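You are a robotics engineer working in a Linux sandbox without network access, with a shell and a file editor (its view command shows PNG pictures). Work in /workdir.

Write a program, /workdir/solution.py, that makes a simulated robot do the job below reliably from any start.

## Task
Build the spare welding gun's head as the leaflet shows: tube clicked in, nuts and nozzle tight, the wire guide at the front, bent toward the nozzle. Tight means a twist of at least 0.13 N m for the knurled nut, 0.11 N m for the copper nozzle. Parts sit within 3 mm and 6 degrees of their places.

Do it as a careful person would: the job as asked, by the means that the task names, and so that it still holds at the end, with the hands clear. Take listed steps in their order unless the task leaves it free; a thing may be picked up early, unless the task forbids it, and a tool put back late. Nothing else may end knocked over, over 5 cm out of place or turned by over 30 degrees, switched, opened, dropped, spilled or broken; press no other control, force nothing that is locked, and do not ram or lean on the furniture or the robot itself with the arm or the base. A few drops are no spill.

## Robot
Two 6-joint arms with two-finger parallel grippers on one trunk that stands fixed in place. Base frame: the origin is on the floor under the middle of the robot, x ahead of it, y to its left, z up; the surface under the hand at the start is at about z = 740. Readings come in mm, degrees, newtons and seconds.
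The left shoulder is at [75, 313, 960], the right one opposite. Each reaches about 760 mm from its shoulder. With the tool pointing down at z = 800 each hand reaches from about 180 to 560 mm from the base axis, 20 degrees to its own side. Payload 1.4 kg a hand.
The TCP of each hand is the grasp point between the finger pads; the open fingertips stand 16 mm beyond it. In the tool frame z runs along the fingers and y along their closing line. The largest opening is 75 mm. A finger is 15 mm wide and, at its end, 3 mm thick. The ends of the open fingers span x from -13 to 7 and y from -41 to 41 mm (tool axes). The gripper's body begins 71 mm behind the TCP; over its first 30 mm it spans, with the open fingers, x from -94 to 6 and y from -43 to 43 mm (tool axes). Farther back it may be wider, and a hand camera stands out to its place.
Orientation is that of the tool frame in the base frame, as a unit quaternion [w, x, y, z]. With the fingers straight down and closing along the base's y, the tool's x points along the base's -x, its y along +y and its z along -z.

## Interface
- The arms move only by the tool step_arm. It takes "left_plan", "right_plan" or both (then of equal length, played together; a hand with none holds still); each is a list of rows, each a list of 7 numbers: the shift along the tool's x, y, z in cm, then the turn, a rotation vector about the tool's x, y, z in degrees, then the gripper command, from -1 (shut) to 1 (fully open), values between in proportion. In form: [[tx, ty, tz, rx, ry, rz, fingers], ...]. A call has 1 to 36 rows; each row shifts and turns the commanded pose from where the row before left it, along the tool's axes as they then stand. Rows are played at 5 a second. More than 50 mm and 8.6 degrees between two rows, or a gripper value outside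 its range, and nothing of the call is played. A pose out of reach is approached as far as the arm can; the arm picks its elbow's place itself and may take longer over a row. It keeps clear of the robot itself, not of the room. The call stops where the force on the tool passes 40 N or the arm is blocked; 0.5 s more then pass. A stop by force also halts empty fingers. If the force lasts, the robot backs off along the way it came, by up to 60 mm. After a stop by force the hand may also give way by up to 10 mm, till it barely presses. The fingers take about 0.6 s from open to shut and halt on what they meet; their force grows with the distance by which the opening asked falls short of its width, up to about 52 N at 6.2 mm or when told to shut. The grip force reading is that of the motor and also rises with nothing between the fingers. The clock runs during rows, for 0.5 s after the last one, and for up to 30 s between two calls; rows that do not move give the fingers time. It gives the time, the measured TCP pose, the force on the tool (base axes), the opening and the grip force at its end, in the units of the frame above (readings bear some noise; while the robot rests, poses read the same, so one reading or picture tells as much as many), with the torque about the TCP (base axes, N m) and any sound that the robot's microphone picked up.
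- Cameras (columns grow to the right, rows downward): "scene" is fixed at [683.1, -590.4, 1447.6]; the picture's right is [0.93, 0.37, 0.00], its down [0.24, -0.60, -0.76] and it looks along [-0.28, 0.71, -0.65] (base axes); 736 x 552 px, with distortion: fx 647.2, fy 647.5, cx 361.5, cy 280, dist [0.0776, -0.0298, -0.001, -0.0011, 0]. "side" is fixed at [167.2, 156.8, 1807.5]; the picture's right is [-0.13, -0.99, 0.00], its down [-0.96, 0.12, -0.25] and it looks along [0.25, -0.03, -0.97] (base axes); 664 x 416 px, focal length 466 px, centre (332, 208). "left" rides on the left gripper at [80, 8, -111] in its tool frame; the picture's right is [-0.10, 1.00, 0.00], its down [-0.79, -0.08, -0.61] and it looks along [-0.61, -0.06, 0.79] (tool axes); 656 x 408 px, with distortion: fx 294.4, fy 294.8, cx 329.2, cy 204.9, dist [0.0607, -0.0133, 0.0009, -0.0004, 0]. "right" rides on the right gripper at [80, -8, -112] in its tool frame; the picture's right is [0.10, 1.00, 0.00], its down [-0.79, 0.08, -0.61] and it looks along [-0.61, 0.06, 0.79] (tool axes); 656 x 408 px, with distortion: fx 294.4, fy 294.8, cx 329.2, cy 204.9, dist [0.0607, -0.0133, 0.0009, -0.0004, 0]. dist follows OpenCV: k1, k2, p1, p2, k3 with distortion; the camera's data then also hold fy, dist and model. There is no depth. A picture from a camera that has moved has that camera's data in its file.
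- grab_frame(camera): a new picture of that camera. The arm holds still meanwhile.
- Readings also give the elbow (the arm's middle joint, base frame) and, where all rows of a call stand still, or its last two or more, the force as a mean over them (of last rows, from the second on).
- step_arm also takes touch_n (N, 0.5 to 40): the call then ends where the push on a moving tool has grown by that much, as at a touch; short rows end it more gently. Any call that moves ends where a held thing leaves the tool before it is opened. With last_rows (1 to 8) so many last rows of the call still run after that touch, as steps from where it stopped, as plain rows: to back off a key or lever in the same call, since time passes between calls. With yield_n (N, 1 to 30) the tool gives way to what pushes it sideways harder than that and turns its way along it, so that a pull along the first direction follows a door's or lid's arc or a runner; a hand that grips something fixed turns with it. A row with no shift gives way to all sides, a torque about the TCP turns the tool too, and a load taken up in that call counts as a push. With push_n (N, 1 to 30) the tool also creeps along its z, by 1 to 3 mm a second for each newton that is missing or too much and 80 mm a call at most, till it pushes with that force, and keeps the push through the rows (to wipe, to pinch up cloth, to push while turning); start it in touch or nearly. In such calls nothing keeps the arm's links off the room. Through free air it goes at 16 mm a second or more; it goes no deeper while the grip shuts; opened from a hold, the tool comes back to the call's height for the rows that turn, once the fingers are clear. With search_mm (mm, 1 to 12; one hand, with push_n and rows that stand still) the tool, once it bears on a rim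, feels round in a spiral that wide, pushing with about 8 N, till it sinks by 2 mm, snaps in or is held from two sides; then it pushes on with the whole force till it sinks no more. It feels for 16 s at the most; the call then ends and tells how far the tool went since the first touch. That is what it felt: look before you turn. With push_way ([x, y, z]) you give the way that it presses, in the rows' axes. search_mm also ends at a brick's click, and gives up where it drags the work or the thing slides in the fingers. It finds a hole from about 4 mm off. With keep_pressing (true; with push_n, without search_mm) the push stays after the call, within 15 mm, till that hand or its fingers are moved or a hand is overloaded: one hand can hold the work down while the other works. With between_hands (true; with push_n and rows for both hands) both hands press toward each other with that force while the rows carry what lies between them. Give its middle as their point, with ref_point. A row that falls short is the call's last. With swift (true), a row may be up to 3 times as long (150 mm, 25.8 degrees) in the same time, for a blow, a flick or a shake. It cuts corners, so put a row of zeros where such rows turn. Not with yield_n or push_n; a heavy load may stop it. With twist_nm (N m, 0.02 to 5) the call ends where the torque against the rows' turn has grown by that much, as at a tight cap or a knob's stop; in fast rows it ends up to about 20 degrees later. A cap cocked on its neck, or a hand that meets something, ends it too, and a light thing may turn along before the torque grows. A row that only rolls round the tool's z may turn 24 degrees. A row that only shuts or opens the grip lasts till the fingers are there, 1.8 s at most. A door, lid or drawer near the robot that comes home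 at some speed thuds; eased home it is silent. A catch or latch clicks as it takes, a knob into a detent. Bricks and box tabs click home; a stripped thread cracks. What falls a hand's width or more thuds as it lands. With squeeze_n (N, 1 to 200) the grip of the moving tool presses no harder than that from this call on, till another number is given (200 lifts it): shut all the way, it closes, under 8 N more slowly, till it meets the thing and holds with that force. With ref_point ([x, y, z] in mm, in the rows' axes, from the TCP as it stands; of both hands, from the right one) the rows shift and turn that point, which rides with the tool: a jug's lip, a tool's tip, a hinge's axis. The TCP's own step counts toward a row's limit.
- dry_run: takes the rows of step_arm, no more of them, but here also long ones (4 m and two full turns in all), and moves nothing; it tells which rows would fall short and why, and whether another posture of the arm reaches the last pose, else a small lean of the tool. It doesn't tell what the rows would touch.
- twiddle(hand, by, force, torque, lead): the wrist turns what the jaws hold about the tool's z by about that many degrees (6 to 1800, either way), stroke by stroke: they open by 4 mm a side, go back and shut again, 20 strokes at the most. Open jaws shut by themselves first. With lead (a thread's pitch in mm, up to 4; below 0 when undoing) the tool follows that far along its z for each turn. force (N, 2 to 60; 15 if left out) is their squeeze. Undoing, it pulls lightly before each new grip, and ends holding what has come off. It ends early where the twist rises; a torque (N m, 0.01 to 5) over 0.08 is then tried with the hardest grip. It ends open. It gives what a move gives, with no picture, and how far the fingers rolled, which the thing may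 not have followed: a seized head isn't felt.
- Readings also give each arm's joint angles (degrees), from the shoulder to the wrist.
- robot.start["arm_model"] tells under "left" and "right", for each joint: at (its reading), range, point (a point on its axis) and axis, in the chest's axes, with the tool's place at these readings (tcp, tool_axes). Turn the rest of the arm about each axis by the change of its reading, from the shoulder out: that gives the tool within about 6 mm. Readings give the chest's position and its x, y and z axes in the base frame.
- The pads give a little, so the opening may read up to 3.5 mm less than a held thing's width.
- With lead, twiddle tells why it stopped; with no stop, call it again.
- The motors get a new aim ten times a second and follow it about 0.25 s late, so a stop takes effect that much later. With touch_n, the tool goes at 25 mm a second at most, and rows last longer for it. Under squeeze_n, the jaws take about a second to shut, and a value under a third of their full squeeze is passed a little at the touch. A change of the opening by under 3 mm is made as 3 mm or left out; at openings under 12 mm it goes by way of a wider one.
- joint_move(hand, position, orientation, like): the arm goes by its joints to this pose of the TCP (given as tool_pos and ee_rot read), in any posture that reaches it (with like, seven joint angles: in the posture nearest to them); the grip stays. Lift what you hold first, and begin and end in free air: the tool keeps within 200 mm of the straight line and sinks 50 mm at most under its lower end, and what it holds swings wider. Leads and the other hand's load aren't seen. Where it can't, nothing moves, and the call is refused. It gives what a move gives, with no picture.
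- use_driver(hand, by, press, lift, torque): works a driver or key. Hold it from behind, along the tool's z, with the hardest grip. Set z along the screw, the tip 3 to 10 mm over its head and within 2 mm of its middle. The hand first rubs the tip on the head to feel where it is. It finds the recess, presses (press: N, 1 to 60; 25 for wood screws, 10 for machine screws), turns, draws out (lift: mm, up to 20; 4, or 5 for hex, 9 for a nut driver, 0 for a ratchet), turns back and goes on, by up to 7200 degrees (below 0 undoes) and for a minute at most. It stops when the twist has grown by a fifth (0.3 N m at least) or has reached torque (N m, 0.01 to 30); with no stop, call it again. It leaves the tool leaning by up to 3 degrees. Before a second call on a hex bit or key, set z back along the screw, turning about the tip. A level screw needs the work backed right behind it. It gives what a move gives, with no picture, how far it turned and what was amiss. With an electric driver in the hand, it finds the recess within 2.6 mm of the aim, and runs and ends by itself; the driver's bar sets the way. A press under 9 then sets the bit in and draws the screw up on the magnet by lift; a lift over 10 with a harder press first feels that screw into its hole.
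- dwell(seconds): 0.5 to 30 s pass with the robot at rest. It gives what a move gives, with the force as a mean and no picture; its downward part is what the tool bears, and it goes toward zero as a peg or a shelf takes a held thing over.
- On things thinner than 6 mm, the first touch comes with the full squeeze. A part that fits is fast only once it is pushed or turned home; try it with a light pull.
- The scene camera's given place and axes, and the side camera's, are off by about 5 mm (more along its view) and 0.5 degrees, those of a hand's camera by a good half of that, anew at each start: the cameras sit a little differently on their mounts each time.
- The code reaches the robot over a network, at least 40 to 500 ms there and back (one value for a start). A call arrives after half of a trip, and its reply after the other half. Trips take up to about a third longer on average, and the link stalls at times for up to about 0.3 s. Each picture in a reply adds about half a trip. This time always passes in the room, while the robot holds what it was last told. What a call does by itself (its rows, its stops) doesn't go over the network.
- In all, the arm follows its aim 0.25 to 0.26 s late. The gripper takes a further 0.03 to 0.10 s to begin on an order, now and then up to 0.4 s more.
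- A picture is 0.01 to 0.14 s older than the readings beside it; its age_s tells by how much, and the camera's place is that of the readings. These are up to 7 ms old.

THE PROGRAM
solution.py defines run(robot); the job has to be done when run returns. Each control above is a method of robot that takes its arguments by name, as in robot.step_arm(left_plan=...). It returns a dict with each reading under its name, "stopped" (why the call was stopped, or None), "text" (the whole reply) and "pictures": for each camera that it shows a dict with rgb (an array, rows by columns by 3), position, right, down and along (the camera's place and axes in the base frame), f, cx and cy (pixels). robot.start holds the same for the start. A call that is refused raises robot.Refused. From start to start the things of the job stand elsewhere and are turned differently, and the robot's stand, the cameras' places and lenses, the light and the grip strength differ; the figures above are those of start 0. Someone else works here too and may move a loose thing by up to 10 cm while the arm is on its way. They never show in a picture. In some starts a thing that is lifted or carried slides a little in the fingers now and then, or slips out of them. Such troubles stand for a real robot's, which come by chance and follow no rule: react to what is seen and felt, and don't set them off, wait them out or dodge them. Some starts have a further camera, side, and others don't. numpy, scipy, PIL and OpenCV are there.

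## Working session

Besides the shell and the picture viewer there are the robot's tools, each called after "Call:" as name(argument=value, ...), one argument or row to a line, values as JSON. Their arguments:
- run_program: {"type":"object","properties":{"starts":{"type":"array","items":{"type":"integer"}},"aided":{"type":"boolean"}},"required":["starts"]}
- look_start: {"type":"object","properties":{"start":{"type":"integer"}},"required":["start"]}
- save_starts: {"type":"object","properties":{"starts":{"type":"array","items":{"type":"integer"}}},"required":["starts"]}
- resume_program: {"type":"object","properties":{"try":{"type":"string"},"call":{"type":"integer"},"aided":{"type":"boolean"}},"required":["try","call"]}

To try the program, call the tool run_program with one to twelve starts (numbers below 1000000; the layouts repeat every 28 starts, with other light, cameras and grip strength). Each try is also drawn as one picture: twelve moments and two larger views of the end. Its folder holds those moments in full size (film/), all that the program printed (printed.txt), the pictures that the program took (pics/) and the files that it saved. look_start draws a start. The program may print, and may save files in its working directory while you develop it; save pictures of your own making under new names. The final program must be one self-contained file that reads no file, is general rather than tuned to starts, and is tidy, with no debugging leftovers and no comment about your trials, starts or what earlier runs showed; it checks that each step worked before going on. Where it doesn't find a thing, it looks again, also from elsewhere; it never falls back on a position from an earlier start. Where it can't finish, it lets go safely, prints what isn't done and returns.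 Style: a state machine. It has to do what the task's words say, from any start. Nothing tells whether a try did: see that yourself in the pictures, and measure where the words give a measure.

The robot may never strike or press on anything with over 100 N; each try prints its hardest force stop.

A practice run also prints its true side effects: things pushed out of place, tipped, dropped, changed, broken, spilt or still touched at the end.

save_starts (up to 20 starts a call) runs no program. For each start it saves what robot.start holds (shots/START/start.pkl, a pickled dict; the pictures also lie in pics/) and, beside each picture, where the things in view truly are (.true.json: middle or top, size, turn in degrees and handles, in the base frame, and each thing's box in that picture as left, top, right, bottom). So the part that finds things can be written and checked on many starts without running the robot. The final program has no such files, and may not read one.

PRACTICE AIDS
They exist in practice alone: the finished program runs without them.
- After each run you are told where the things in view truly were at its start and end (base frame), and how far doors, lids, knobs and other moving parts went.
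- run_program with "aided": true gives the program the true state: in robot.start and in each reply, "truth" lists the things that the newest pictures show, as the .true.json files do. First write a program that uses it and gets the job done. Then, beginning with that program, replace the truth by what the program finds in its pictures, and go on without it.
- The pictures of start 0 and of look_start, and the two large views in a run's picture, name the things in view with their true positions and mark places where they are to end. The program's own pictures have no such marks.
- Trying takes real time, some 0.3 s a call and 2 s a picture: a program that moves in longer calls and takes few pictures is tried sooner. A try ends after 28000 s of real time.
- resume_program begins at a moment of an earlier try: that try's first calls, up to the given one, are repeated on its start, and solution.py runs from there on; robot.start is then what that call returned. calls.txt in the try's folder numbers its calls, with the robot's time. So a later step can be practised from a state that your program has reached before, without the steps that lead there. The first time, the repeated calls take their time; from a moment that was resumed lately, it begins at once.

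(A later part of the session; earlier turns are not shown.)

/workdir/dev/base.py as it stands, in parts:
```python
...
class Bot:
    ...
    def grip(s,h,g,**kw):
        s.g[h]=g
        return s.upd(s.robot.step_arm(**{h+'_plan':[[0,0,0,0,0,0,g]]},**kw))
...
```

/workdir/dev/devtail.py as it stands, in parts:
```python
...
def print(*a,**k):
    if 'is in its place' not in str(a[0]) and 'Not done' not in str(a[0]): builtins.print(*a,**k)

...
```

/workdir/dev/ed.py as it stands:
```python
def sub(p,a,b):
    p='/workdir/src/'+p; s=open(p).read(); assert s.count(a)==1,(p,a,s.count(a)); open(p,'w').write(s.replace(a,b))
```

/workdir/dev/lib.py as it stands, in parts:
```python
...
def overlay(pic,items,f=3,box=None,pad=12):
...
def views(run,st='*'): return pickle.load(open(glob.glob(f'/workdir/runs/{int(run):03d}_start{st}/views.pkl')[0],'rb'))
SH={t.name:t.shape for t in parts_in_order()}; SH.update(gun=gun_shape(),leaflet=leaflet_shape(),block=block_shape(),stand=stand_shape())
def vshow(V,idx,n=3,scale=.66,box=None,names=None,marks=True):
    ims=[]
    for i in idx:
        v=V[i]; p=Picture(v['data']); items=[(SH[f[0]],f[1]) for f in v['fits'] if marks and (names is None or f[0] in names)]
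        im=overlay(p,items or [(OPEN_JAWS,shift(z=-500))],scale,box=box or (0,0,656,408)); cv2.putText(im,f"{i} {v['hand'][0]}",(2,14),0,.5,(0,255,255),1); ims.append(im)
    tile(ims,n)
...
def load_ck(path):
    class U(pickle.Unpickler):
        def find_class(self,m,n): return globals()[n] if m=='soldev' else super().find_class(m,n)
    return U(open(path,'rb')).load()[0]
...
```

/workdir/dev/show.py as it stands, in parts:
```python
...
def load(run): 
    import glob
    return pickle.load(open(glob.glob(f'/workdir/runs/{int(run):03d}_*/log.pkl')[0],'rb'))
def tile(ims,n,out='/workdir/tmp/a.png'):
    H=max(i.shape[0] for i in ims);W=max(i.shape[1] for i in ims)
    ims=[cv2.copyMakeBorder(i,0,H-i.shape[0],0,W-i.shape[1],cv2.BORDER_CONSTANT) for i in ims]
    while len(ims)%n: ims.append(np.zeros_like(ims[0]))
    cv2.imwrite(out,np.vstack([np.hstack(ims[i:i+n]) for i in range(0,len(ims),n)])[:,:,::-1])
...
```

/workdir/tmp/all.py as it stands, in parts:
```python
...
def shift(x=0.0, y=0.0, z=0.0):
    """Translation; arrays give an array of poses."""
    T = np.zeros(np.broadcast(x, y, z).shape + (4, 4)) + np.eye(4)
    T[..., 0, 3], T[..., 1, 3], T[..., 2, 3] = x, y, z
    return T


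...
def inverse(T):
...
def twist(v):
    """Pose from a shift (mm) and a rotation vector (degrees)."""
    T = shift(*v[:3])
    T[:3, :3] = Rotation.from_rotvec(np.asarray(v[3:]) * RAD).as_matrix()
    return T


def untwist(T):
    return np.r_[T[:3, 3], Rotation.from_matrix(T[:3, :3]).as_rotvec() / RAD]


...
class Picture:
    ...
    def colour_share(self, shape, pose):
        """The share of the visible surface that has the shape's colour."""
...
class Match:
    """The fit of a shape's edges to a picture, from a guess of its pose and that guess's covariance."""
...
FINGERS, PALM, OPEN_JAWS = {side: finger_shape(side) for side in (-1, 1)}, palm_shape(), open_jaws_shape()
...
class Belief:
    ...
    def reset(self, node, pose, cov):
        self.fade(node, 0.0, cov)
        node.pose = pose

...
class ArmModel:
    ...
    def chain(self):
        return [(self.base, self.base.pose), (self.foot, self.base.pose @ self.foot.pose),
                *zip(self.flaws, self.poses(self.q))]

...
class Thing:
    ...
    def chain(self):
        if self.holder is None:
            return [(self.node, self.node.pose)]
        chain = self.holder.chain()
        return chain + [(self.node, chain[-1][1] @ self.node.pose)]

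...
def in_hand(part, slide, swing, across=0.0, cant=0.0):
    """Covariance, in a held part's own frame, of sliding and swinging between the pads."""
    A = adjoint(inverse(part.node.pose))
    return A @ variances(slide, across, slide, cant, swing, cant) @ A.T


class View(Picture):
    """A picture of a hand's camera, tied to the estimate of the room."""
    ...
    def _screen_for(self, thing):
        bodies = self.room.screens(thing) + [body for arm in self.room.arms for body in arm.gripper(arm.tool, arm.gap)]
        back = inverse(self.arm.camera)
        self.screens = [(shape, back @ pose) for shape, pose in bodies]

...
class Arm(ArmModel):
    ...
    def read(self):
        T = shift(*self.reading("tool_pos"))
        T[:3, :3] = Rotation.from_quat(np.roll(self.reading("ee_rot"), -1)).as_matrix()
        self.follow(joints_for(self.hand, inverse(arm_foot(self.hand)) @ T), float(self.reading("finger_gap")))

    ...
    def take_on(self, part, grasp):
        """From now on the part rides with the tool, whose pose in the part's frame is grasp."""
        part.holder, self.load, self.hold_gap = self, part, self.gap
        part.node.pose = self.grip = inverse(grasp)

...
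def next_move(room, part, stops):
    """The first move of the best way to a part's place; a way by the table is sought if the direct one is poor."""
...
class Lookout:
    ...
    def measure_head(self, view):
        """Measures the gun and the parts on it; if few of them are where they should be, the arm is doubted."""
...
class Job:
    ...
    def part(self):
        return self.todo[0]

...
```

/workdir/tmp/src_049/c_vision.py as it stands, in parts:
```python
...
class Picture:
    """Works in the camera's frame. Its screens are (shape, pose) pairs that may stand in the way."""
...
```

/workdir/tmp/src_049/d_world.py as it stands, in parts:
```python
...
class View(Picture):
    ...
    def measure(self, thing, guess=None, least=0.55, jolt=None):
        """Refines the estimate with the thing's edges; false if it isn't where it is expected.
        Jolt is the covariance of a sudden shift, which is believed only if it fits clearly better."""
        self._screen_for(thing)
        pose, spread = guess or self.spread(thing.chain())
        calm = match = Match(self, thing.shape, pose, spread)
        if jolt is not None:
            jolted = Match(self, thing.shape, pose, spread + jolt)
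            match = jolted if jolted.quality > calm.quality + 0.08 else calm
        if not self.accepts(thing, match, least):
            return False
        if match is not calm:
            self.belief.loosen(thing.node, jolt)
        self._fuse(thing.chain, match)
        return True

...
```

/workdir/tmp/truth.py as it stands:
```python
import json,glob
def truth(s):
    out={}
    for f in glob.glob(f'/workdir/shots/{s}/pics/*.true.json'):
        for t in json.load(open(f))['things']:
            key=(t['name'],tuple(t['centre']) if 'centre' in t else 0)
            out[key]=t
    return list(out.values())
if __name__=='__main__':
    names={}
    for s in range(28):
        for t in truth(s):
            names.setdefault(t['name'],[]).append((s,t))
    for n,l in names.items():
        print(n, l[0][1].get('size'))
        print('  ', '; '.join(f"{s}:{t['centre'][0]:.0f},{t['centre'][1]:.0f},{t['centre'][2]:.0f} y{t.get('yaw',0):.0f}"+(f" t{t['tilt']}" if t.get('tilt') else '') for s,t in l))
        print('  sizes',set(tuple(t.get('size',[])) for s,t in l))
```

View /workdir/tmp/a.png

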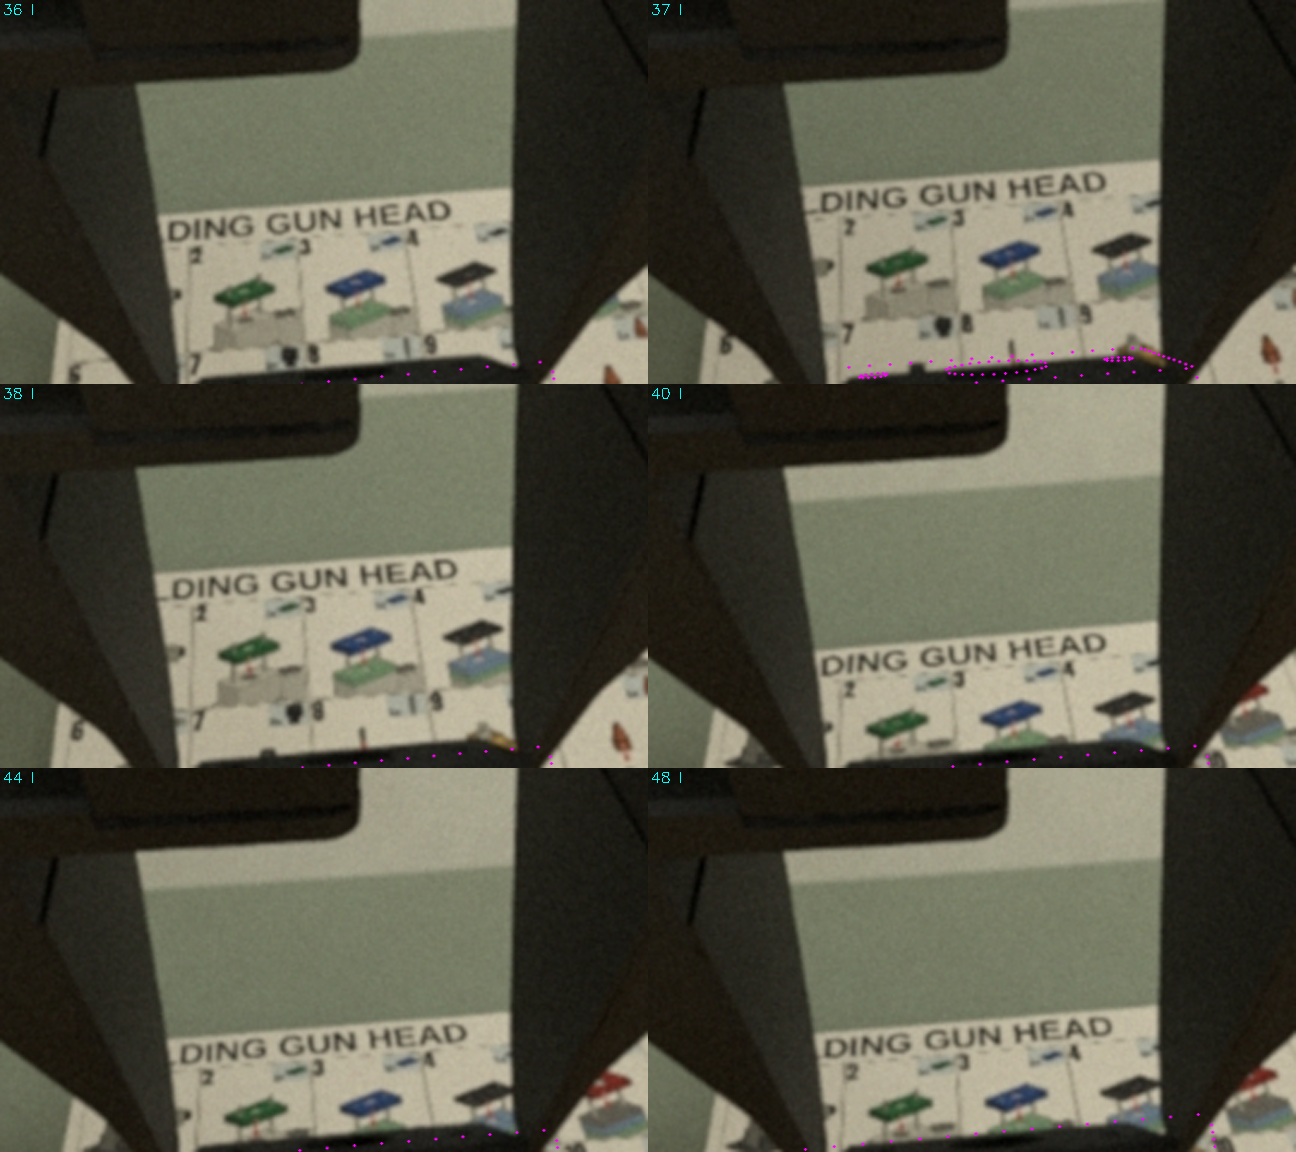

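```bash
cd /workdir/dev; cat > t_a.py <<'E'
exec(open('lib.py').read())
V=views(50,85)
ims=[]
for i in (36,37,40,48):
    v=V[i]; p=Picture(v['data']); items=[(SH[f[0]],f[1]) for f in v['fits'] if f[0]=='seal frame']
    ims.append(overlay(p,items,3,box=(215,110,435,200))); ims.append(overlay(p,[(OPEN_JAWS,shift(z=-500))],3,box=(215,110,435,200)))
tile(ims,2)
E
python t_a.py; cat ../src/c_vision.py | sed -n 95,165p
```

```text
        seen = self.shows(shape, pose, points)
        points, tangents = points[seen], tangents[seen]
        pixels = self.pixels(apply(pose, points))
        rates = np.stack([self.pixels(apply(pose, points + 0.1 * e)) - pixels for e in np.eye(3)], 1) * 10
        along = np.einsum("ni,nij->nj", tangents, rates)
        normals = along[:, ::-1] * [-1, 1] / (norm(along)[:, None] + 1e-9)
        pull = np.einsum("nij,nj->ni", rates, normals)
        long = norm(along) > 0.25 * norm(pull)
        return pixels[long], normals[long], np.c_[pull, np.cross(points, pull) * RAD][long]

    def colour_share(self, shape, pose):
        """The share of the visible surface that has the shape's colour."""
        points, normals, colours = shape.skin
        sight = inverse(pose)[:3, 3] - points
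        facing = (normals * sight).sum(1) / norm(sight)
        seen = (facing > 0.1) & self.shows(shape, pose, points + 0.3 * normals)
        x, y = self.pixels(apply(pose, points[seen])).round().astype(int).T
        likeness = np.array([self.colours[c][j, i] for c, i, j in zip(colours[seen], x, y)])
        return likeness @ facing[seen] / facing[seen].sum() if seen.any() else 0.0

    def silhouette(self, solids, pose, size, corner=(0, 0)):
        mask = np.zeros(size[::-1], np.uint8)
        for solid in solids:
            spots = apply(pose, solid.corners)
            if spots[:, 2].min() > 5:
                outline = cv2.convexHull(((self.pixels(spots) - corner) * 8).astype(np.int32))
                cv2.fillConvexPoly(mask, outline, 1, cv2.LINE_8, 3)
        return mask


class Match:
    """The fit of a shape's edges to a picture, from a guess of its pose and that guess's covariance."""

    NOISE, STARTS = 0.6, 240

    def __init__(self, picture, shape, guess, spread):
        self.pose, self.samples, self.quality = guess, 0, 0.0
        self.firmness, self.pull = np.zeros((6, 6)), np.zeros(6)
        prior = np.linalg.inv(spread)
        rng = np.random.default_rng(1)
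        for narrowing in (1.0, 0.25, 0.0, 0.0):
            pixels, normals, rates = picture.edge_model(shape, self.pose)
            if len(pixels) < 8:
                return
            blur = narrowing * np.sqrt(np.einsum("ni,ij,nj->n", rates, spread, rates)).mean()
            offsets, clear = picture.edge_offsets(pixels, normals, round(min(2 + 3 * blur, 30)))
            starts = rng.multivariate_normal(np.zeros(6), spread, 1 + int(self.STARTS * min(blur / 3, 1)))
            starts[0] = 0
            home = untwist(inverse(self.pose) @ guess)
            step, weights, aims = self._descend(rates, offsets, clear, narrowing * starts, home, prior, blur)
            self.pose = self.pose @ twist(step)
        self.samples, self.quality = len(pixels), weights.mean()
        weights = weights / self.NOISE ** 2
        self.firmness = rates.T @ (rates * weights[:, None])
        self.pull = rates.T @ (weights * (aims - rates @ step))

    def _descend(self, rates, offsets, clear, steps, home, prior, blur):
        squares = (rates[:, :, None] * rates[:, None]).reshape(-1, 36)
        for width in np.geomspace(min(0.7 + 0.5 * blur, 3.5), 0.6, 7):
            near = clear * np.exp(-0.5 * ((offsets - (steps @ rates.T)[..., None]) / width) ** 2)
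            found = near.sum(2)
            weights = found / (found + 0.12)
            aims = (near * offsets).sum(2) / (found + 1e-12)
            away = steps - home
            score = 0.5 * np.log1p(found / 0.25).sum(1) - 0.5 * ((away @ prior) * away).sum(1)
            keep = np.argsort(-score)[:1 + int(0.6 * len(steps))]
            weights, aims = weights[keep], aims[keep]
            trust = weights / max(width, self.NOISE) ** 2
            steps = np.linalg.solve((trust @ squares).reshape(-1, 6, 6) + prior,
                                    ((trust * aims) @ rates + prior @ home)[..., None])[..., 0]
        return steps[0], weights[0], aims[0]
```

View /workdir/tmp/a.png

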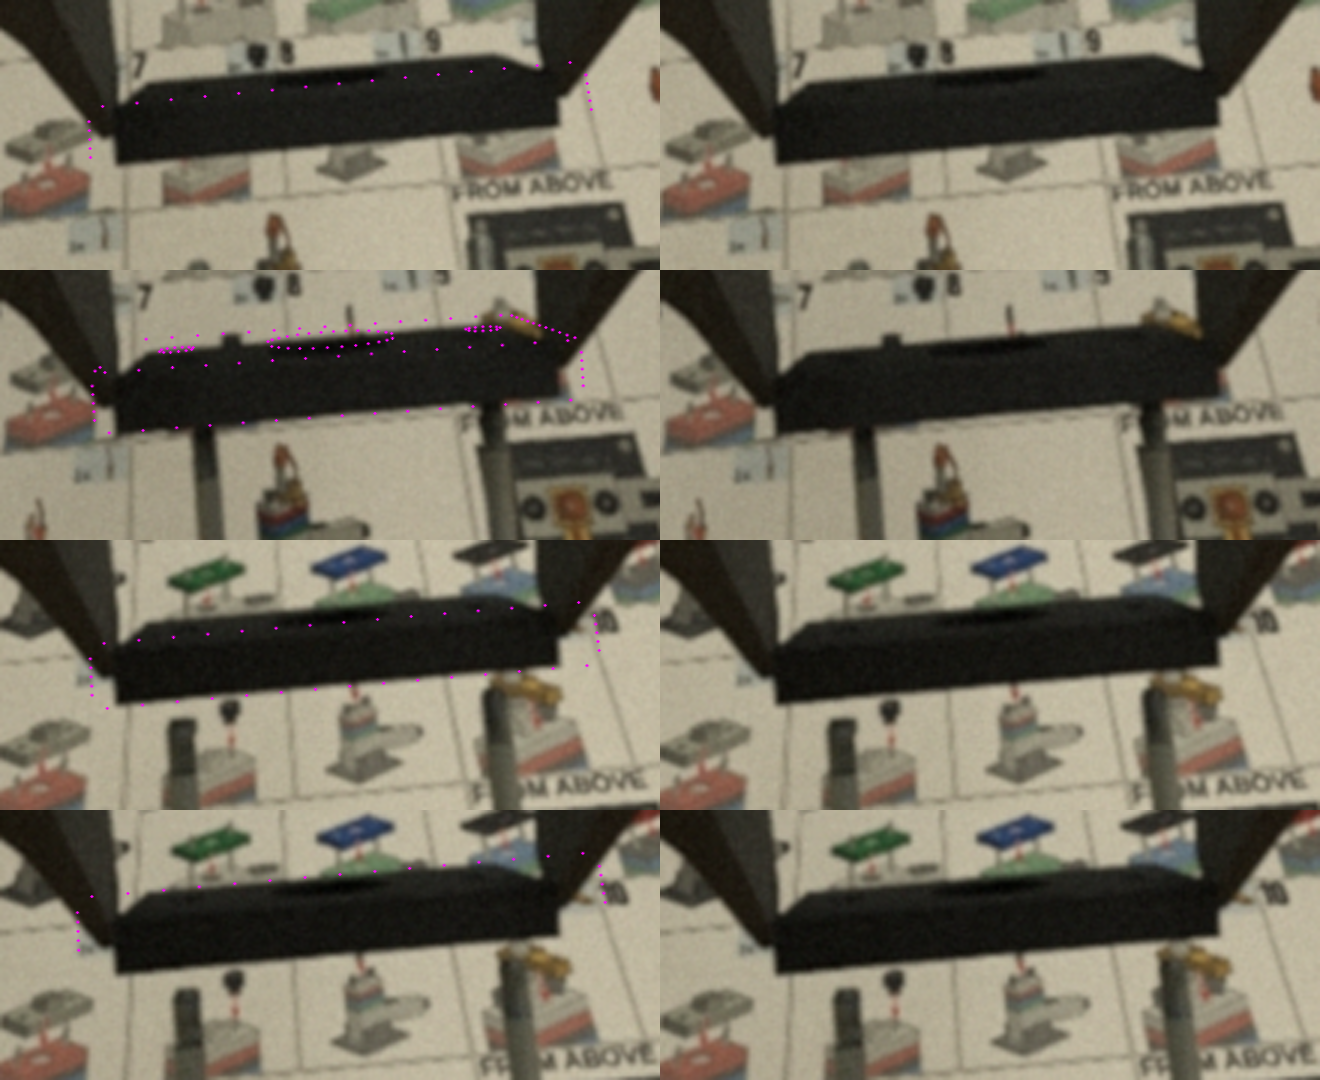

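```bash
cd /workdir/dev; cat > t_a.py <<'E'
exec(open('lib.py').read())
V=views(50,85)
job=load_ck('/workdir/runs/050_start85/ck_2.pkl'); room=job.room; part=job.todo[0]
m=next_move(room,part,[]); arm=m.arm; print(m.grasp[:3,3], m.width)
arm.take_on(part,m.grasp)
ims=[]
for i in (36,37,40,48):
    v=V[i]; room.readings.update(v['readings']); [a.read() for a in room.arms]
    view=View(v['data'],arm,room); job.lookout.measure_head(view)
    room.belief.reset(part.node,arm.grip,in_hand(part,1.7,.8,.6,.7)); view._screen_for(part)
    pose,spread=view.spread(part.chain()); res=[]
    t=time.time()
    for dx in (-10,-5,0,5,10):
      for dz in (-5,0,5,10):
        for sw in (-10,0,10):
            g=pose@inverse(arm.grip)@twist([dx,0,dz,0,sw,0])@arm.grip
            M=Match(view,part.shape,g,spread+in_hand(part,2,4))
            d=untwist(inverse(arm.grip@inverse(pose)@np.eye(4))@np.eye(4)) 
            d=untwist(arm.grip@inverse(pose)@M.pose@inverse(arm.grip))
            res.append((M.quality,M.samples,view.colour_share(part.shape,M.pose),d,M.pose))
    res.sort(key=lambda r:-r[0]*r[1]**.25); print(i,time.time()-t)
    for r in res[:5]: print('  q%.2f n%d c%.2f'%r[:3],r[3].round(1), untwist(inverse(pose)@r[4]).round(1))
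    ims.append(overlay(view,[(part.shape,res[0][4])],3,box=(215,110,435,200)))
    ims.append(overlay(view,[(part.shape,pose)],3,box=(215,110,435,200)))
tile(ims,2)
E
python t_a.py
```

```text
[ 0.   24.84 17.32] 72
36 1.9948351383209229
  q0.57 n122 c0.19 [ -4.4  -2.3  -5.2  -1.6 -15.   -1. ] [ -1.4  -2.3  13.7 -15.   -0.2   1.8]
  q0.57 n104 c0.03 [-9.8 -1.7 -6.4  0.6 -5.3  0.1] [-2.  -2.4 14.  -5.3  0.3 -0.6]
  q0.56 n104 c0.02 [-10.2  -1.4  -5.5   0.8  -5.7   0.4] [-1.9 -3.5 14.  -5.7  0.2 -0.9]
  q0.79 n25 c0.04 [ 2.9 -0.4 10.3  0.1  7.4 -0.1] [ -0.4  -3.9 -11.7   7.4   0.1  -0. ]
  q0.88 n15 c0.01 [-15.3   0.    1.6   0.   -1.4  -0. ] [  0.  -11.1  11.7  -1.4   0.    0. ]
37 1.9697723388671875
  q0.79 n25 c0.80 [ 2.9  0.8 -3.5 -0.2  8.1  0. ] [ 0.9  7.2 -3.4  8.1 -0.2  0.2]
  q0.83 n15 c0.97 [-6.6 -0.   2.2  0.1 10.6 -0.1] [-0.  -2.2 -0.4 10.6  0.1  0. ]
  q0.83 n15 c0.00 [-13.2   0.   -2.    0.1  -0.8  -0.2] [-0.  -6.8 12.  -0.8  0.2  0. ]
  q0.82 n15 c0.96 [-8.8 -0.   5.7  0.2 10.2 -0.3] [-0.1 -6.5 -0.7 10.2  0.3  0. ]
  q0.80 n15 c0.00 [-11.   -0.   -5.6   0.   -0.3  -0. ] [-0.  -2.4 12.2 -0.3  0.   0. ]
40 2.055919647216797
  q0.60 n121 c0.03 [-11.9   1.6  -7.5   0.7 -17.8  -0.3] [  1.3  -5.5  22.5 -17.8   0.7  -0.3]
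  q0.56 n127 c0.64 [ 5.3 -1.5 -5.5  0.2 -9.5 -0.2] [-1.6  5.1  3.5 -9.5  0.3 -0. ]
  q0.55 n127 c0.64 [ 5.3 -1.5 -5.4  0.1 -9.6 -0.3] [-1.6  5.   3.5 -9.6  0.3  0.1]
  q0.55 n127 c0.63 [ 5.4 -1.7 -5.5 -0.4 -9.8 -0.3] [-1.5  5.1  3.6 -9.8  0.   0.5]
  q0.55 n127 c0.64 [ 5.3 -1.5 -5.4  0.  -9.7 -0.3] [-1.5  5.   3.5 -9.7  0.3  0.1]
48 1.9305388927459717
  q0.62 n101 c0.04 [-10.8  -0.8 -18.    0.8 -10.1   0.6] [ -1.2   4.9  24.2 -10.1   0.   -1. ]
  q0.89 n21 c0.95 [-1.4 -0.2  2.3  0.   6.6 -0.1] [-0.3 -0.5 -3.   6.6  0.1  0. ]
  q0.89 n21 c0.95 [-1.1 -0.3  2.  -0.   5.5 -0.1] [-0.3 -0.5 -2.6  5.5  0.1  0.1]
  q0.58 n117 c0.03 [-12.4  -0.2  -6.9  -0.2 -18.1  -0.4] [ -0.   -6.3  22.6 -18.1   0.2   0.4]
  q0.73 n45 c0.94 [-0.2 -0.3  1.4 -0.2  1.  -0.1] [-0.2 -0.9 -1.1  1.  -0.1  0.2]
```

View /workdir/tmp/a.png

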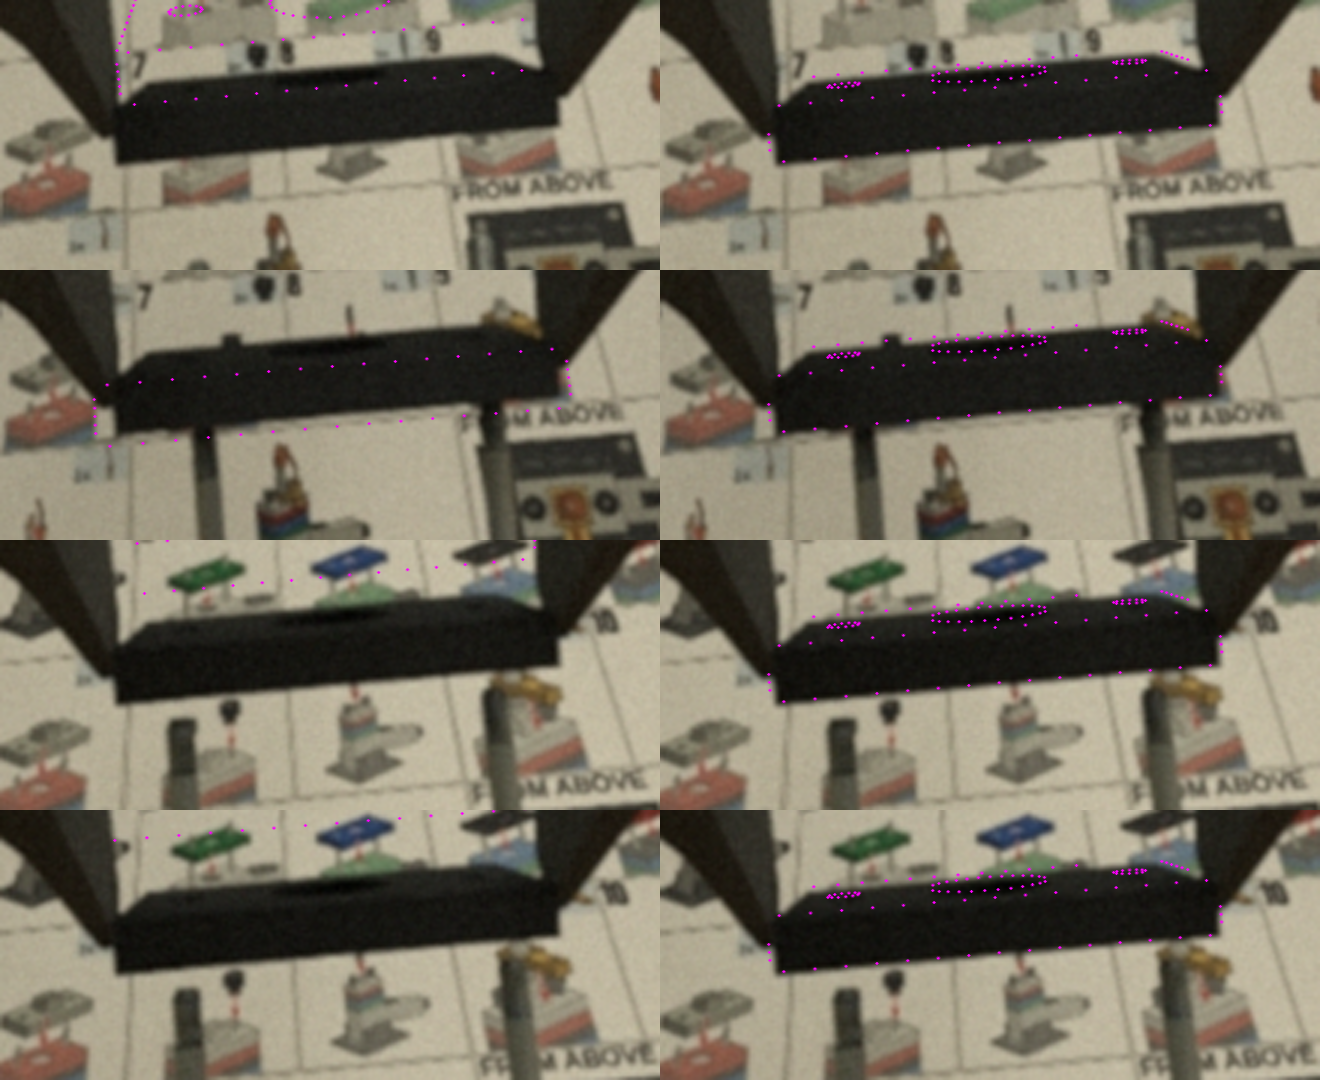

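```bash
cd /workdir/dev; cat > t_a.py <<'E'
exec(open('lib.py').read())
V=views(50,85)
job=load_ck('/workdir/runs/050_start85/ck_2.pkl'); room=job.room; part=job.todo[0]
m=next_move(room,part,[]); arm=m.arm; print(m.grasp[:3,3], m.width)
arm.take_on(part,m.grasp)
for i in range(36,49):
    v=V[i]; room.readings.update(v['readings']); [a.read() for a in room.arms]
    view=View(v['data'],arm,room); job.lookout.measure_head(view)
    room.belief.reset(part.node,arm.grip,in_hand(part,1.7,.8,.6,.7)); view._screen_for(part)
    pose,spread=view.spread(part.chain())
    s=''
    for sp in (spread,spread+in_hand(part,5,8)):
        M=Match(view,part.shape,pose,sp); s+=' q%.2f n%d c%.2f '%(M.quality,M.samples,view.colour_share(part.shape,M.pose))+str(untwist(inverse(pose)@M.pose).round(1))
    print(i,s)
E
python t_a.py; sed -n 1,95p ../src/c_vision.py
```

```text
[ 0.   24.84 17.32] 72
36  q0.46 n103 c1.00 [-0.4 -0.9  1.2  3.6 -0.  -0.5] q0.46 n25 c0.95 [ 0.  14.9 -2.  12.1  0.9  0.1]
37  q0.35 n106 c0.97 [-1.4  3.4  2.2  1.5  1.  -1. ] q0.40 n92 c0.78 [ 1.   6.3  1.5 -2.3 -0.6  0.3]
38  q0.44 n107 c0.91 [-0.4 -0.4 -0.7 -0.1  0.   0.2] q0.51 n40 c0.95 [-0.1 12.9 -1.9 11.1  0.4 -0.1]
39  q0.48 n107 c0.92 [-0.2 -1.1 -0.8 -0.2  0.   0.1] q0.48 n107 c0.92 [-0.2 -1.2 -0.8 -0.2  0.   0.1]
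40  q0.53 n87 c0.99 [-0.3 -0.8  1.2  4.2  0.1 -0. ] q0.45 n109 c0.80 [ 0.7 -4.4 -0.2 -3.8 -0.2  1.3]
41  q0.50 n111 c0.81 [-0.6 -1.5  0.4 -3.5  0.5 -1.4] q0.52 n108 c0.93 [-0.2 -1.3 -0.9 -0.1  0.1 -0.1]
42  q0.48 n107 c0.90 [-0.2 -0.9 -0.7 -0.3  0.1  0.1] q0.65 n39 c0.31 [ -1.9  -4.  -11.4   2.4   0.1  -0.4]
43  q0.50 n107 c0.90 [-0.2 -1.2 -0.8 -0.4  0.1  0.2] q0.58 n40 c0.32 [ 0.8  6.2 -9.6  3.1  0.  -0. ]
44  q0.45 n110 c0.81 [-0.5 -0.8  0.  -2.3  0.5 -1.5] q0.50 n107 c0.89 [-0.1 -0.6 -0.7 -0.3  0.1  0.2]
45  q0.50 n114 c0.79 [-1.1 -1.4  0.2 -3.3  0.8 -3.3] q0.47 n111 c0.80 [ 0.8 -4.2 -0.3 -3.4 -0.1  1.6]
46  q0.47 n115 c0.85 [ 1.4  3.1  0.1 -0.5 -0.2  1.2] q0.45 n25 c0.43 [ 1.3  5.6 -8.4  0.1 -0.7  0.1]
47  q0.51 n107 c0.90 [-0.2 -1.  -0.8 -0.3  0.   0.1] q0.63 n36 c0.33 [ -1.7  -2.7 -10.9   1.7   0.1  -0.4]
48  q0.48 n111 c0.80 [ 0.4 -0.9  0.1 -2.7 -1.1  2.6] q0.51 n107 c0.92 [-0.3 -1.2 -0.8 -0.1  0.1 -0.1]


# ---------------------------------------------------------------------------------------------
# Pictures: colours, edges, and the fit of a shape to them
# ---------------------------------------------------------------------------------------------

GAMMA = 2.2


def ramp(x, zero, one):
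    return np.clip((x - zero) / (one - zero), 0, 1)


def colour_maps(rgb):
    """How much each pixel looks like each material, judged against the table's wood."""
    logs = np.log(cv2.GaussianBlur(rgb.astype(np.float32), (0, 0), 0.9) + 6)
    tones = np.dstack([logs[..., 0] - logs[..., 1], logs[..., 2] - logs[..., 1], logs.mean(2)])
    wood = (np.abs(tones[..., 0] - 0.2) < 0.17) & (np.abs(tones[..., 1] + 0.42) < 0.16) & (tones[..., 2] > 3.9)
    tones -= np.median(tones[wood], 0) if wood.sum() > 2000 else (0.2, -0.41, 4.8)
    red, blue, light = np.moveaxis(tones, 2, 0)
    plain = ramp(red, -0.55, -0.42) * ramp(red, 0.15, 0.0) * ramp(blue, 0.72, 0.58)
    return {
        "green": ramp(red, -0.4, -0.65) * ramp(blue, 0.45, 0.25),
        "blue": ramp(red, -0.35, -0.55) * ramp(blue, 0.4, 0.6),
        "red": ramp(red, 0.5, 0.7) * ramp(blue, -0.45, -0.3),
        "copper": ramp(red, 0.1, 0.22) * ramp(red, 0.85, 0.7) * ramp(blue, 0.1, 0.0),
        "brass": ramp(blue, -0.08, -0.2) * ramp(red, 0.32, 0.22) * ramp(red, -0.25, -0.12),
        "grey": plain * ramp(blue, 0.08, 0.17) * ramp(light, -0.8, -0.55),
        "dark": plain * np.maximum(ramp(blue, -0.05, 0.08) * ramp(light, -0.25, -0.55),
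                                   ramp(blue, -0.22, -0.12) * ramp(light, -0.95, -1.2)),
        "white": plain * ramp(red, -0.24, -0.18) * ramp(blue, 0.12, 0.2) * ramp(light, -0.1, 0.1),
        "wood": ramp(np.abs(red), 0.16, 0.1) * ramp(np.abs(blue), 0.17, 0.1) * ramp(light, -1.2, -0.9),
    }


class Picture:
    """Works in the camera's frame. Its screens are (shape, pose) pairs that may stand in the way."""

    def __init__(self, data):
        self.rgb = data["rgb"]
        self.size = np.array(self.rgb.shape[1::-1])
        self.focal = np.array([data["f"], data.get("fy", data["f"])])
        self.centre = np.array([data["cx"], data["cy"]]) - 0.5
        self.dist = np.array(data.get("dist", np.zeros(5)), float)
        self.light = cv2.GaussianBlur((self.rgb.astype(np.float32) / 128) ** GAMMA * 128, (0, 0), 0.6)
        self.colours = colour_maps(self.rgb)
        self.screens = []

    def pixels(self, points):
        flat = np.clip(points[..., :2] / np.maximum(points[..., 2:], 1), -1.7, 1.7)
        x, y = flat[..., 0], flat[..., 1]
        k1, k2, p1, p2, k3 = self.dist
        r = x * x + y * y
        gain = 1 + r * (k1 + r * (k2 + r * k3))
        return np.stack([x * gain + 2 * p1 * x * y + p2 * (r + 2 * x * x),
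                         y * gain + p1 * (r + 2 * y * y) + 2 * p2 * x * y], -1) * self.focal + self.centre

    def rays(self, pixels):
        rays = np.c_[(pixels - self.centre) / self.focal, np.ones(len(pixels))]
        for _ in range(5):
            rays[:, :2] += 0.9 * (pixels - self.pixels(rays)) / self.focal
        return rays

    def shows(self, shape, pose, points):
        """Which points of the shape are in the picture with nothing in front of them."""
        spots = apply(pose, points)
        seen = (spots[:, 2] > 30) & (np.abs(self.pixels(spots) - self.size / 2) < self.size / 2 - 5).all(1)
        seen[seen] = ~shape.hides(points[seen], inverse(pose)[:3, 3])
        for screen, place in self.screens:
            back = inverse(place)
            seen[seen] = ~screen.hides(apply(back, spots[seen]), back[:3, 3], 1.0, 2.5)
        return seen

    def edge_offsets(self, pixels, normals, reach):
        """The strongest edges across each pixel: how far along the normal, and how clear (0 to 1)."""
        steps = np.arange(-reach - 1.5, reach + 1.51, 0.5)
        profile = 0
        for aside in (-1, 0, 1):
            line = (pixels + aside * normals[:, ::-1] * [-1, 1])[:, None] + steps[:, None] * normals[:, None]
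            profile += cv2.remap(self.light, line.astype(np.float32), None, cv2.INTER_CUBIC,
                                 borderMode=cv2.BORDER_REPLICATE) / 3
        rise = profile[:, 2:] - profile[:, :-2]
        mean = rise.mean(2)
        slope = np.sqrt(mean ** 2 + 1.5 * ((rise - mean[..., None]) ** 2).sum(2))
        a, b, c = slope[:, :-2], slope[:, 1:-1], slope[:, 2:]
        contrast = b / GAMMA / (np.maximum(profile[:, 2:-2].mean(2), 4) / 128) ** (1 - 1 / GAMMA)
        contrast *= (b >= a) & (b > c)
        offsets = steps[2:-2] + 0.25 * (a - c) / np.minimum(a - 2 * b + c, -1e-6)
        best = np.argsort(-contrast, 1)[:, :2 + int(reach / 3)]
        return np.take_along_axis(offsets, best, 1), ramp(np.take_along_axis(contrast, best, 1), 2, 9)

    def edge_model(self, shape, pose):
        """Pixels and normals of the visible edges, and how they move with a twist of the shape."""
        points, tangents = shape.edges(inverse(pose)[:3, 3])
        seen = self.shows(shape, pose, points)
```

```bash
cd /workdir/dev; python - <<'E'
from ed import sub
sub('../src/d_world.py','''            match = jolted if jolted.quality > calm.quality + 0.08 else calm
''','''            if jolted.quality > calm.quality + 0.08 and jolted.support > 0.8 * calm.support:
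                match = jolted
''')
sub('../src/c_vision.py','''        self.pose, self.samples, self.quality = guess, 0, 0.0
''','''        self.pose, self.samples, self.quality, self.support = guess, 0, 0.0, 0.0
''')
sub('../src/c_vision.py','''        self.samples, self.quality = len(pixels), weights.mean()
''','''        self.samples, self.quality, self.support = len(pixels), weights.mean(), weights.sum()
''')
E
cd ../runs; grep -n "front plate" 050_start88/trace.txt | head -3; awk '/NEXT_PART front plate/{f=1} f' 050_start88/trace.txt | head -50 | cut -c1-250
```

```text
116:[185] t=336 NEXT_PART front plate
117:[185] t=336 PLAN front plate
119:[185] t=336 APPROACH front plate
[185] t=336 NEXT_PART front plate
[185] t=336 PLAN front plate
  left width 40 open 58 tilt 20->20 tcp [-7.4 0.0 20.4] FIT at [106.8 128.2 -0.2] lean 0
[185] t=336 APPROACH front plate
   v53 gun q0.82 c0.18 n33; bloc q0.83 c0.33 n49; fron q0.82 c0.85 n164; scal q0.85 c0.16 n92; copp q0.86 c0.88 n69
[187] t=342 TAKE front plate
  [190] glance tool-in-goal [0.6 2.8 -19.0 0.0 0.2 -0.2] goal moved [0.0 -0.0 -0.0] v54 gun FAIL q0.73 c0.08 n34; fron q0.81 c0.83 n160
  [192] glance tool-in-goal [2.4 0.9 -15.5 0.1 -0.1 -0.3] goal moved [0.0 0.1 0.0] v55 gun q0.78 c0.10 n35; fron q0.84 c0.84 n158
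[198] t=356 FIT front plate
   [199] stopped: stopped in row 4 (left hand): the held thing left the tool (c=m)
[199] TROUBLE the front plate slipped out of the fingers v55 gun q0.78 c0.10 n35; fron q0.84 c0.84 n158
[199] t=360 RECOVER front plate
[202] t=364 PLAN front plate
[202] t=364 FIND front plate
  [208] confirm True v57..58 from [93.5 115.5 8.2] to [93.6 115.1 4.4] lean 179 q0.88 | q0.81
[208] t=378 PLAN front plate
  left width 40 open 58 tilt 10->10 tcp [-4.7 0.0 -9.4] STAGE [65.0 -105.0] at [92.9 114.7 12.7] lean 179
[208] t=378 APPROACH front plate
   v59 gun q0.77 c0.28 n71; fron q0.87 c0.88 n103; guid q0.88 c0.30 n41; copp FAIL q0.78 c0.24 n29
[210] t=391 TAKE front plate
  [213] glance tool-in-goal [0.2 1.2 -19.0 -0.2 0.3 -0.0] goal moved [-0.1 0.1 0.1] v60 gun q0.77 c0.26 n56; fron q0.87 c0.88 n103
[219] t=403 SET_DOWN front plate
[225] t=417 PLAN front plate
  left width 72 open 75 tilt 40->50 tcp [0.0 4.9 -2.9] STAGE [65.0 -105.0] at [65.0 -105.0 23.9] lean 180
[225] t=417 APPROACH front plate
   v62 gun q0.87 c0.87 n95; fron q0.59 c0.89 n80; knur q0.79 c0.96 n82; knur q0.84 c0.97 n74; guid q0.86 c0.90 n39
[227] t=428 TAKE front plate
  [230] glance tool-in-goal [12.1 -0.5 -14.2 0.1 -0.2 0.1] goal moved [-0.0 0.0 -0.0] v63 gun q0.87 c0.84 n98; fron FAIL q0.52 c0.87 n80
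[236] TROUBLE the front plate is not between the fingers v63 gun q0.87 c0.84 n98; fron FAIL q0.52 c0.87 n80
[236] t=441 RECOVER front plate
[239] t=446 PLAN front plate
[239] t=446 FIND front plate
  [253] DOUBT v70 gun FAIL q0.48 c0.80 n238; cove FAIL q0.48 c0.32 n138; seal FAIL q0.35 c0.49 n56; coll FAIL q0.34 c0.00 n54; focu FAIL q0.23 c0.01 n38
   [276] !! d as far as the arm can: row 15 (row 15: the arm would meet the robot's body; short by 9.0 mm and 3.0 degrees)
[283] TROUBLE the front plate was not found v83 
[283] t=565 RECOVER front plate
[286] t=572 PLAN front plate
[286] t=572 FIND front plate
  [313] confirm False v92..95 from [370.2 -460.8 8.2] to [370.2 -460.8 8.2] lean 0  |  |  | 
  [329] confirm False v99..102 from [519.1 -271.7 8.1] to [815.7 23.6 8.2] lean 0 q0.71 | q0.49X |  | 
  [336] DOUBT v105 gun q0.58 c0.78 n190; cove FAIL q0.73 c0.10 n103; coll FAIL q0.31 c0.03 n48; focu FAIL q0.13 c0.00 n48; seal FAIL q0.20 c0.97 n46
[346] TROUBLE the front plate was not found v110 
[346] t=714 RECOVER front plate
[349] t=719 PLAN front plate
[349] t=719 FIND front plate
  [381] DOUBT v123 gun q0.66 c0.91 n231; cove FAIL q0.71 c0.25 n112; coll FAIL q0.38 c0.23 n62; focu FAIL q0.20 c0.01 n48; seal FAIL q0.12 c0.52 n36
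[393] TROUBLE the front plate was not found v129 
[393] t=821 RECOVER front plate
[396] t=827 PLAN front plate
[396] t=827 FIND front plate
```

```bash
cd /workdir/dev; cat > t_a.py <<'E'
exec(open('lib.py').read())
V=views(50,88)
print([(i,V[i]['call'],V[i]['hand'][0],V[i]['readings']['left_finger_gap']) for i in range(58,72)])
vshow(V,[60,61,62,63,64,65,66,67,68],3,.66,names=['front plate'])
L=pickle.load(open('/workdir/runs/050_start88/log.pkl','rb'))
for l in L[228:242]: print(l['call'],l['name'],l['kw'],[x for x in l['text'].split('\n') if 'left' in x and ('gap' in x or 'finger_force' in x)], l['tool'][0][:3,3])
E
python t_a.py
```

```text
[(58, 208, 'l', 75.0), (59, 210, 'l', 57.0), (60, 213, 'l', 57.0), (61, 221, 'l', 39.8), (62, 227, 'l', 74.6), (63, 230, 'l', 74.6), (64, 241, 'l', 53.2), (65, 243, 'l', 53.2), (66, 245, 'l', 53.2), (67, 247, 'l', 53.2), (68, 249, 'l', 53.2), (69, 251, 'l', 53.2), (70, 253, 'l', 53.2), (71, 256, 'r', 53.2)]
229 step_arm {} ['left_finger_gap: 74.6', 'left_finger_force: 0.2'] [  69.41 -110.7    45.73]
230 grab_frame {'camera': 'left'} [] [  69.41 -110.7    45.73]
231 step_arm {} ['left_finger_gap: 74.6', 'left_finger_force: 0.0'] [  68.31 -110.66   34.81]
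232 step_arm {} ['left_finger_gap: 74.6', 'left_finger_force: 0.1'] [  69.09 -109.85   30.4 ]
233 step_arm {} ['left_finger_gap: 74.8', 'left_finger_force: 0.1'] [  69.72 -109.9    29.31]
234 step_arm {} ['left_finger_gap: 74.8', 'left_finger_force: 0.5'] [  70.06 -109.96   29.13]
235 step_arm {} ['left_finger_gap: 74.8', 'left_finger_force: 0.3'] [  69.78 -108.72   29.14]
236 step_arm {'squeeze_n': 30} ['left_finger_gap: 45.1', 'left_finger_force: 29.8'] [  70.41 -109.89   28.02]
237 joint_move {'hand': 'left', 'position': [378.00000000000006, 159.79999999999995, 770.7], 'orientation': [-0.16393460313742025, 0.7846869723346043, 0.5087970304691892, 0.31387478893384163], 'like': [46.70636437747357, 49.88311020195906, 0.0, 103.53172423609062, 41.269812243873346, 129.23890887788156, -62.11453553713637]} ['left_finger_gap: 45.1', 'left_finger_force: 30.3'] [  70.05 -109.67   28.34]
238 step_arm {} ['left_finger_gap: 45.1', 'left_finger_force: 30.1'] [  70.19 -109.83   28.33]
239 step_arm {} ['left_finger_gap: 52.5', 'left_finger_force: 0.1'] [  70.28 -111.12   54.17]
240 step_arm {} ['left_finger_gap: 53.2', 'left_finger_force: 0.0'] [  23.07 -131.16  161.01]
241 grab_frame {'camera': 'left'} [] [  23.07 -131.16  161.01]
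242 step_arm {} ['left_finger_gap: 53.2', 'left_finger_force: 0.1'] [  43.14 -151.38  163.31]
```

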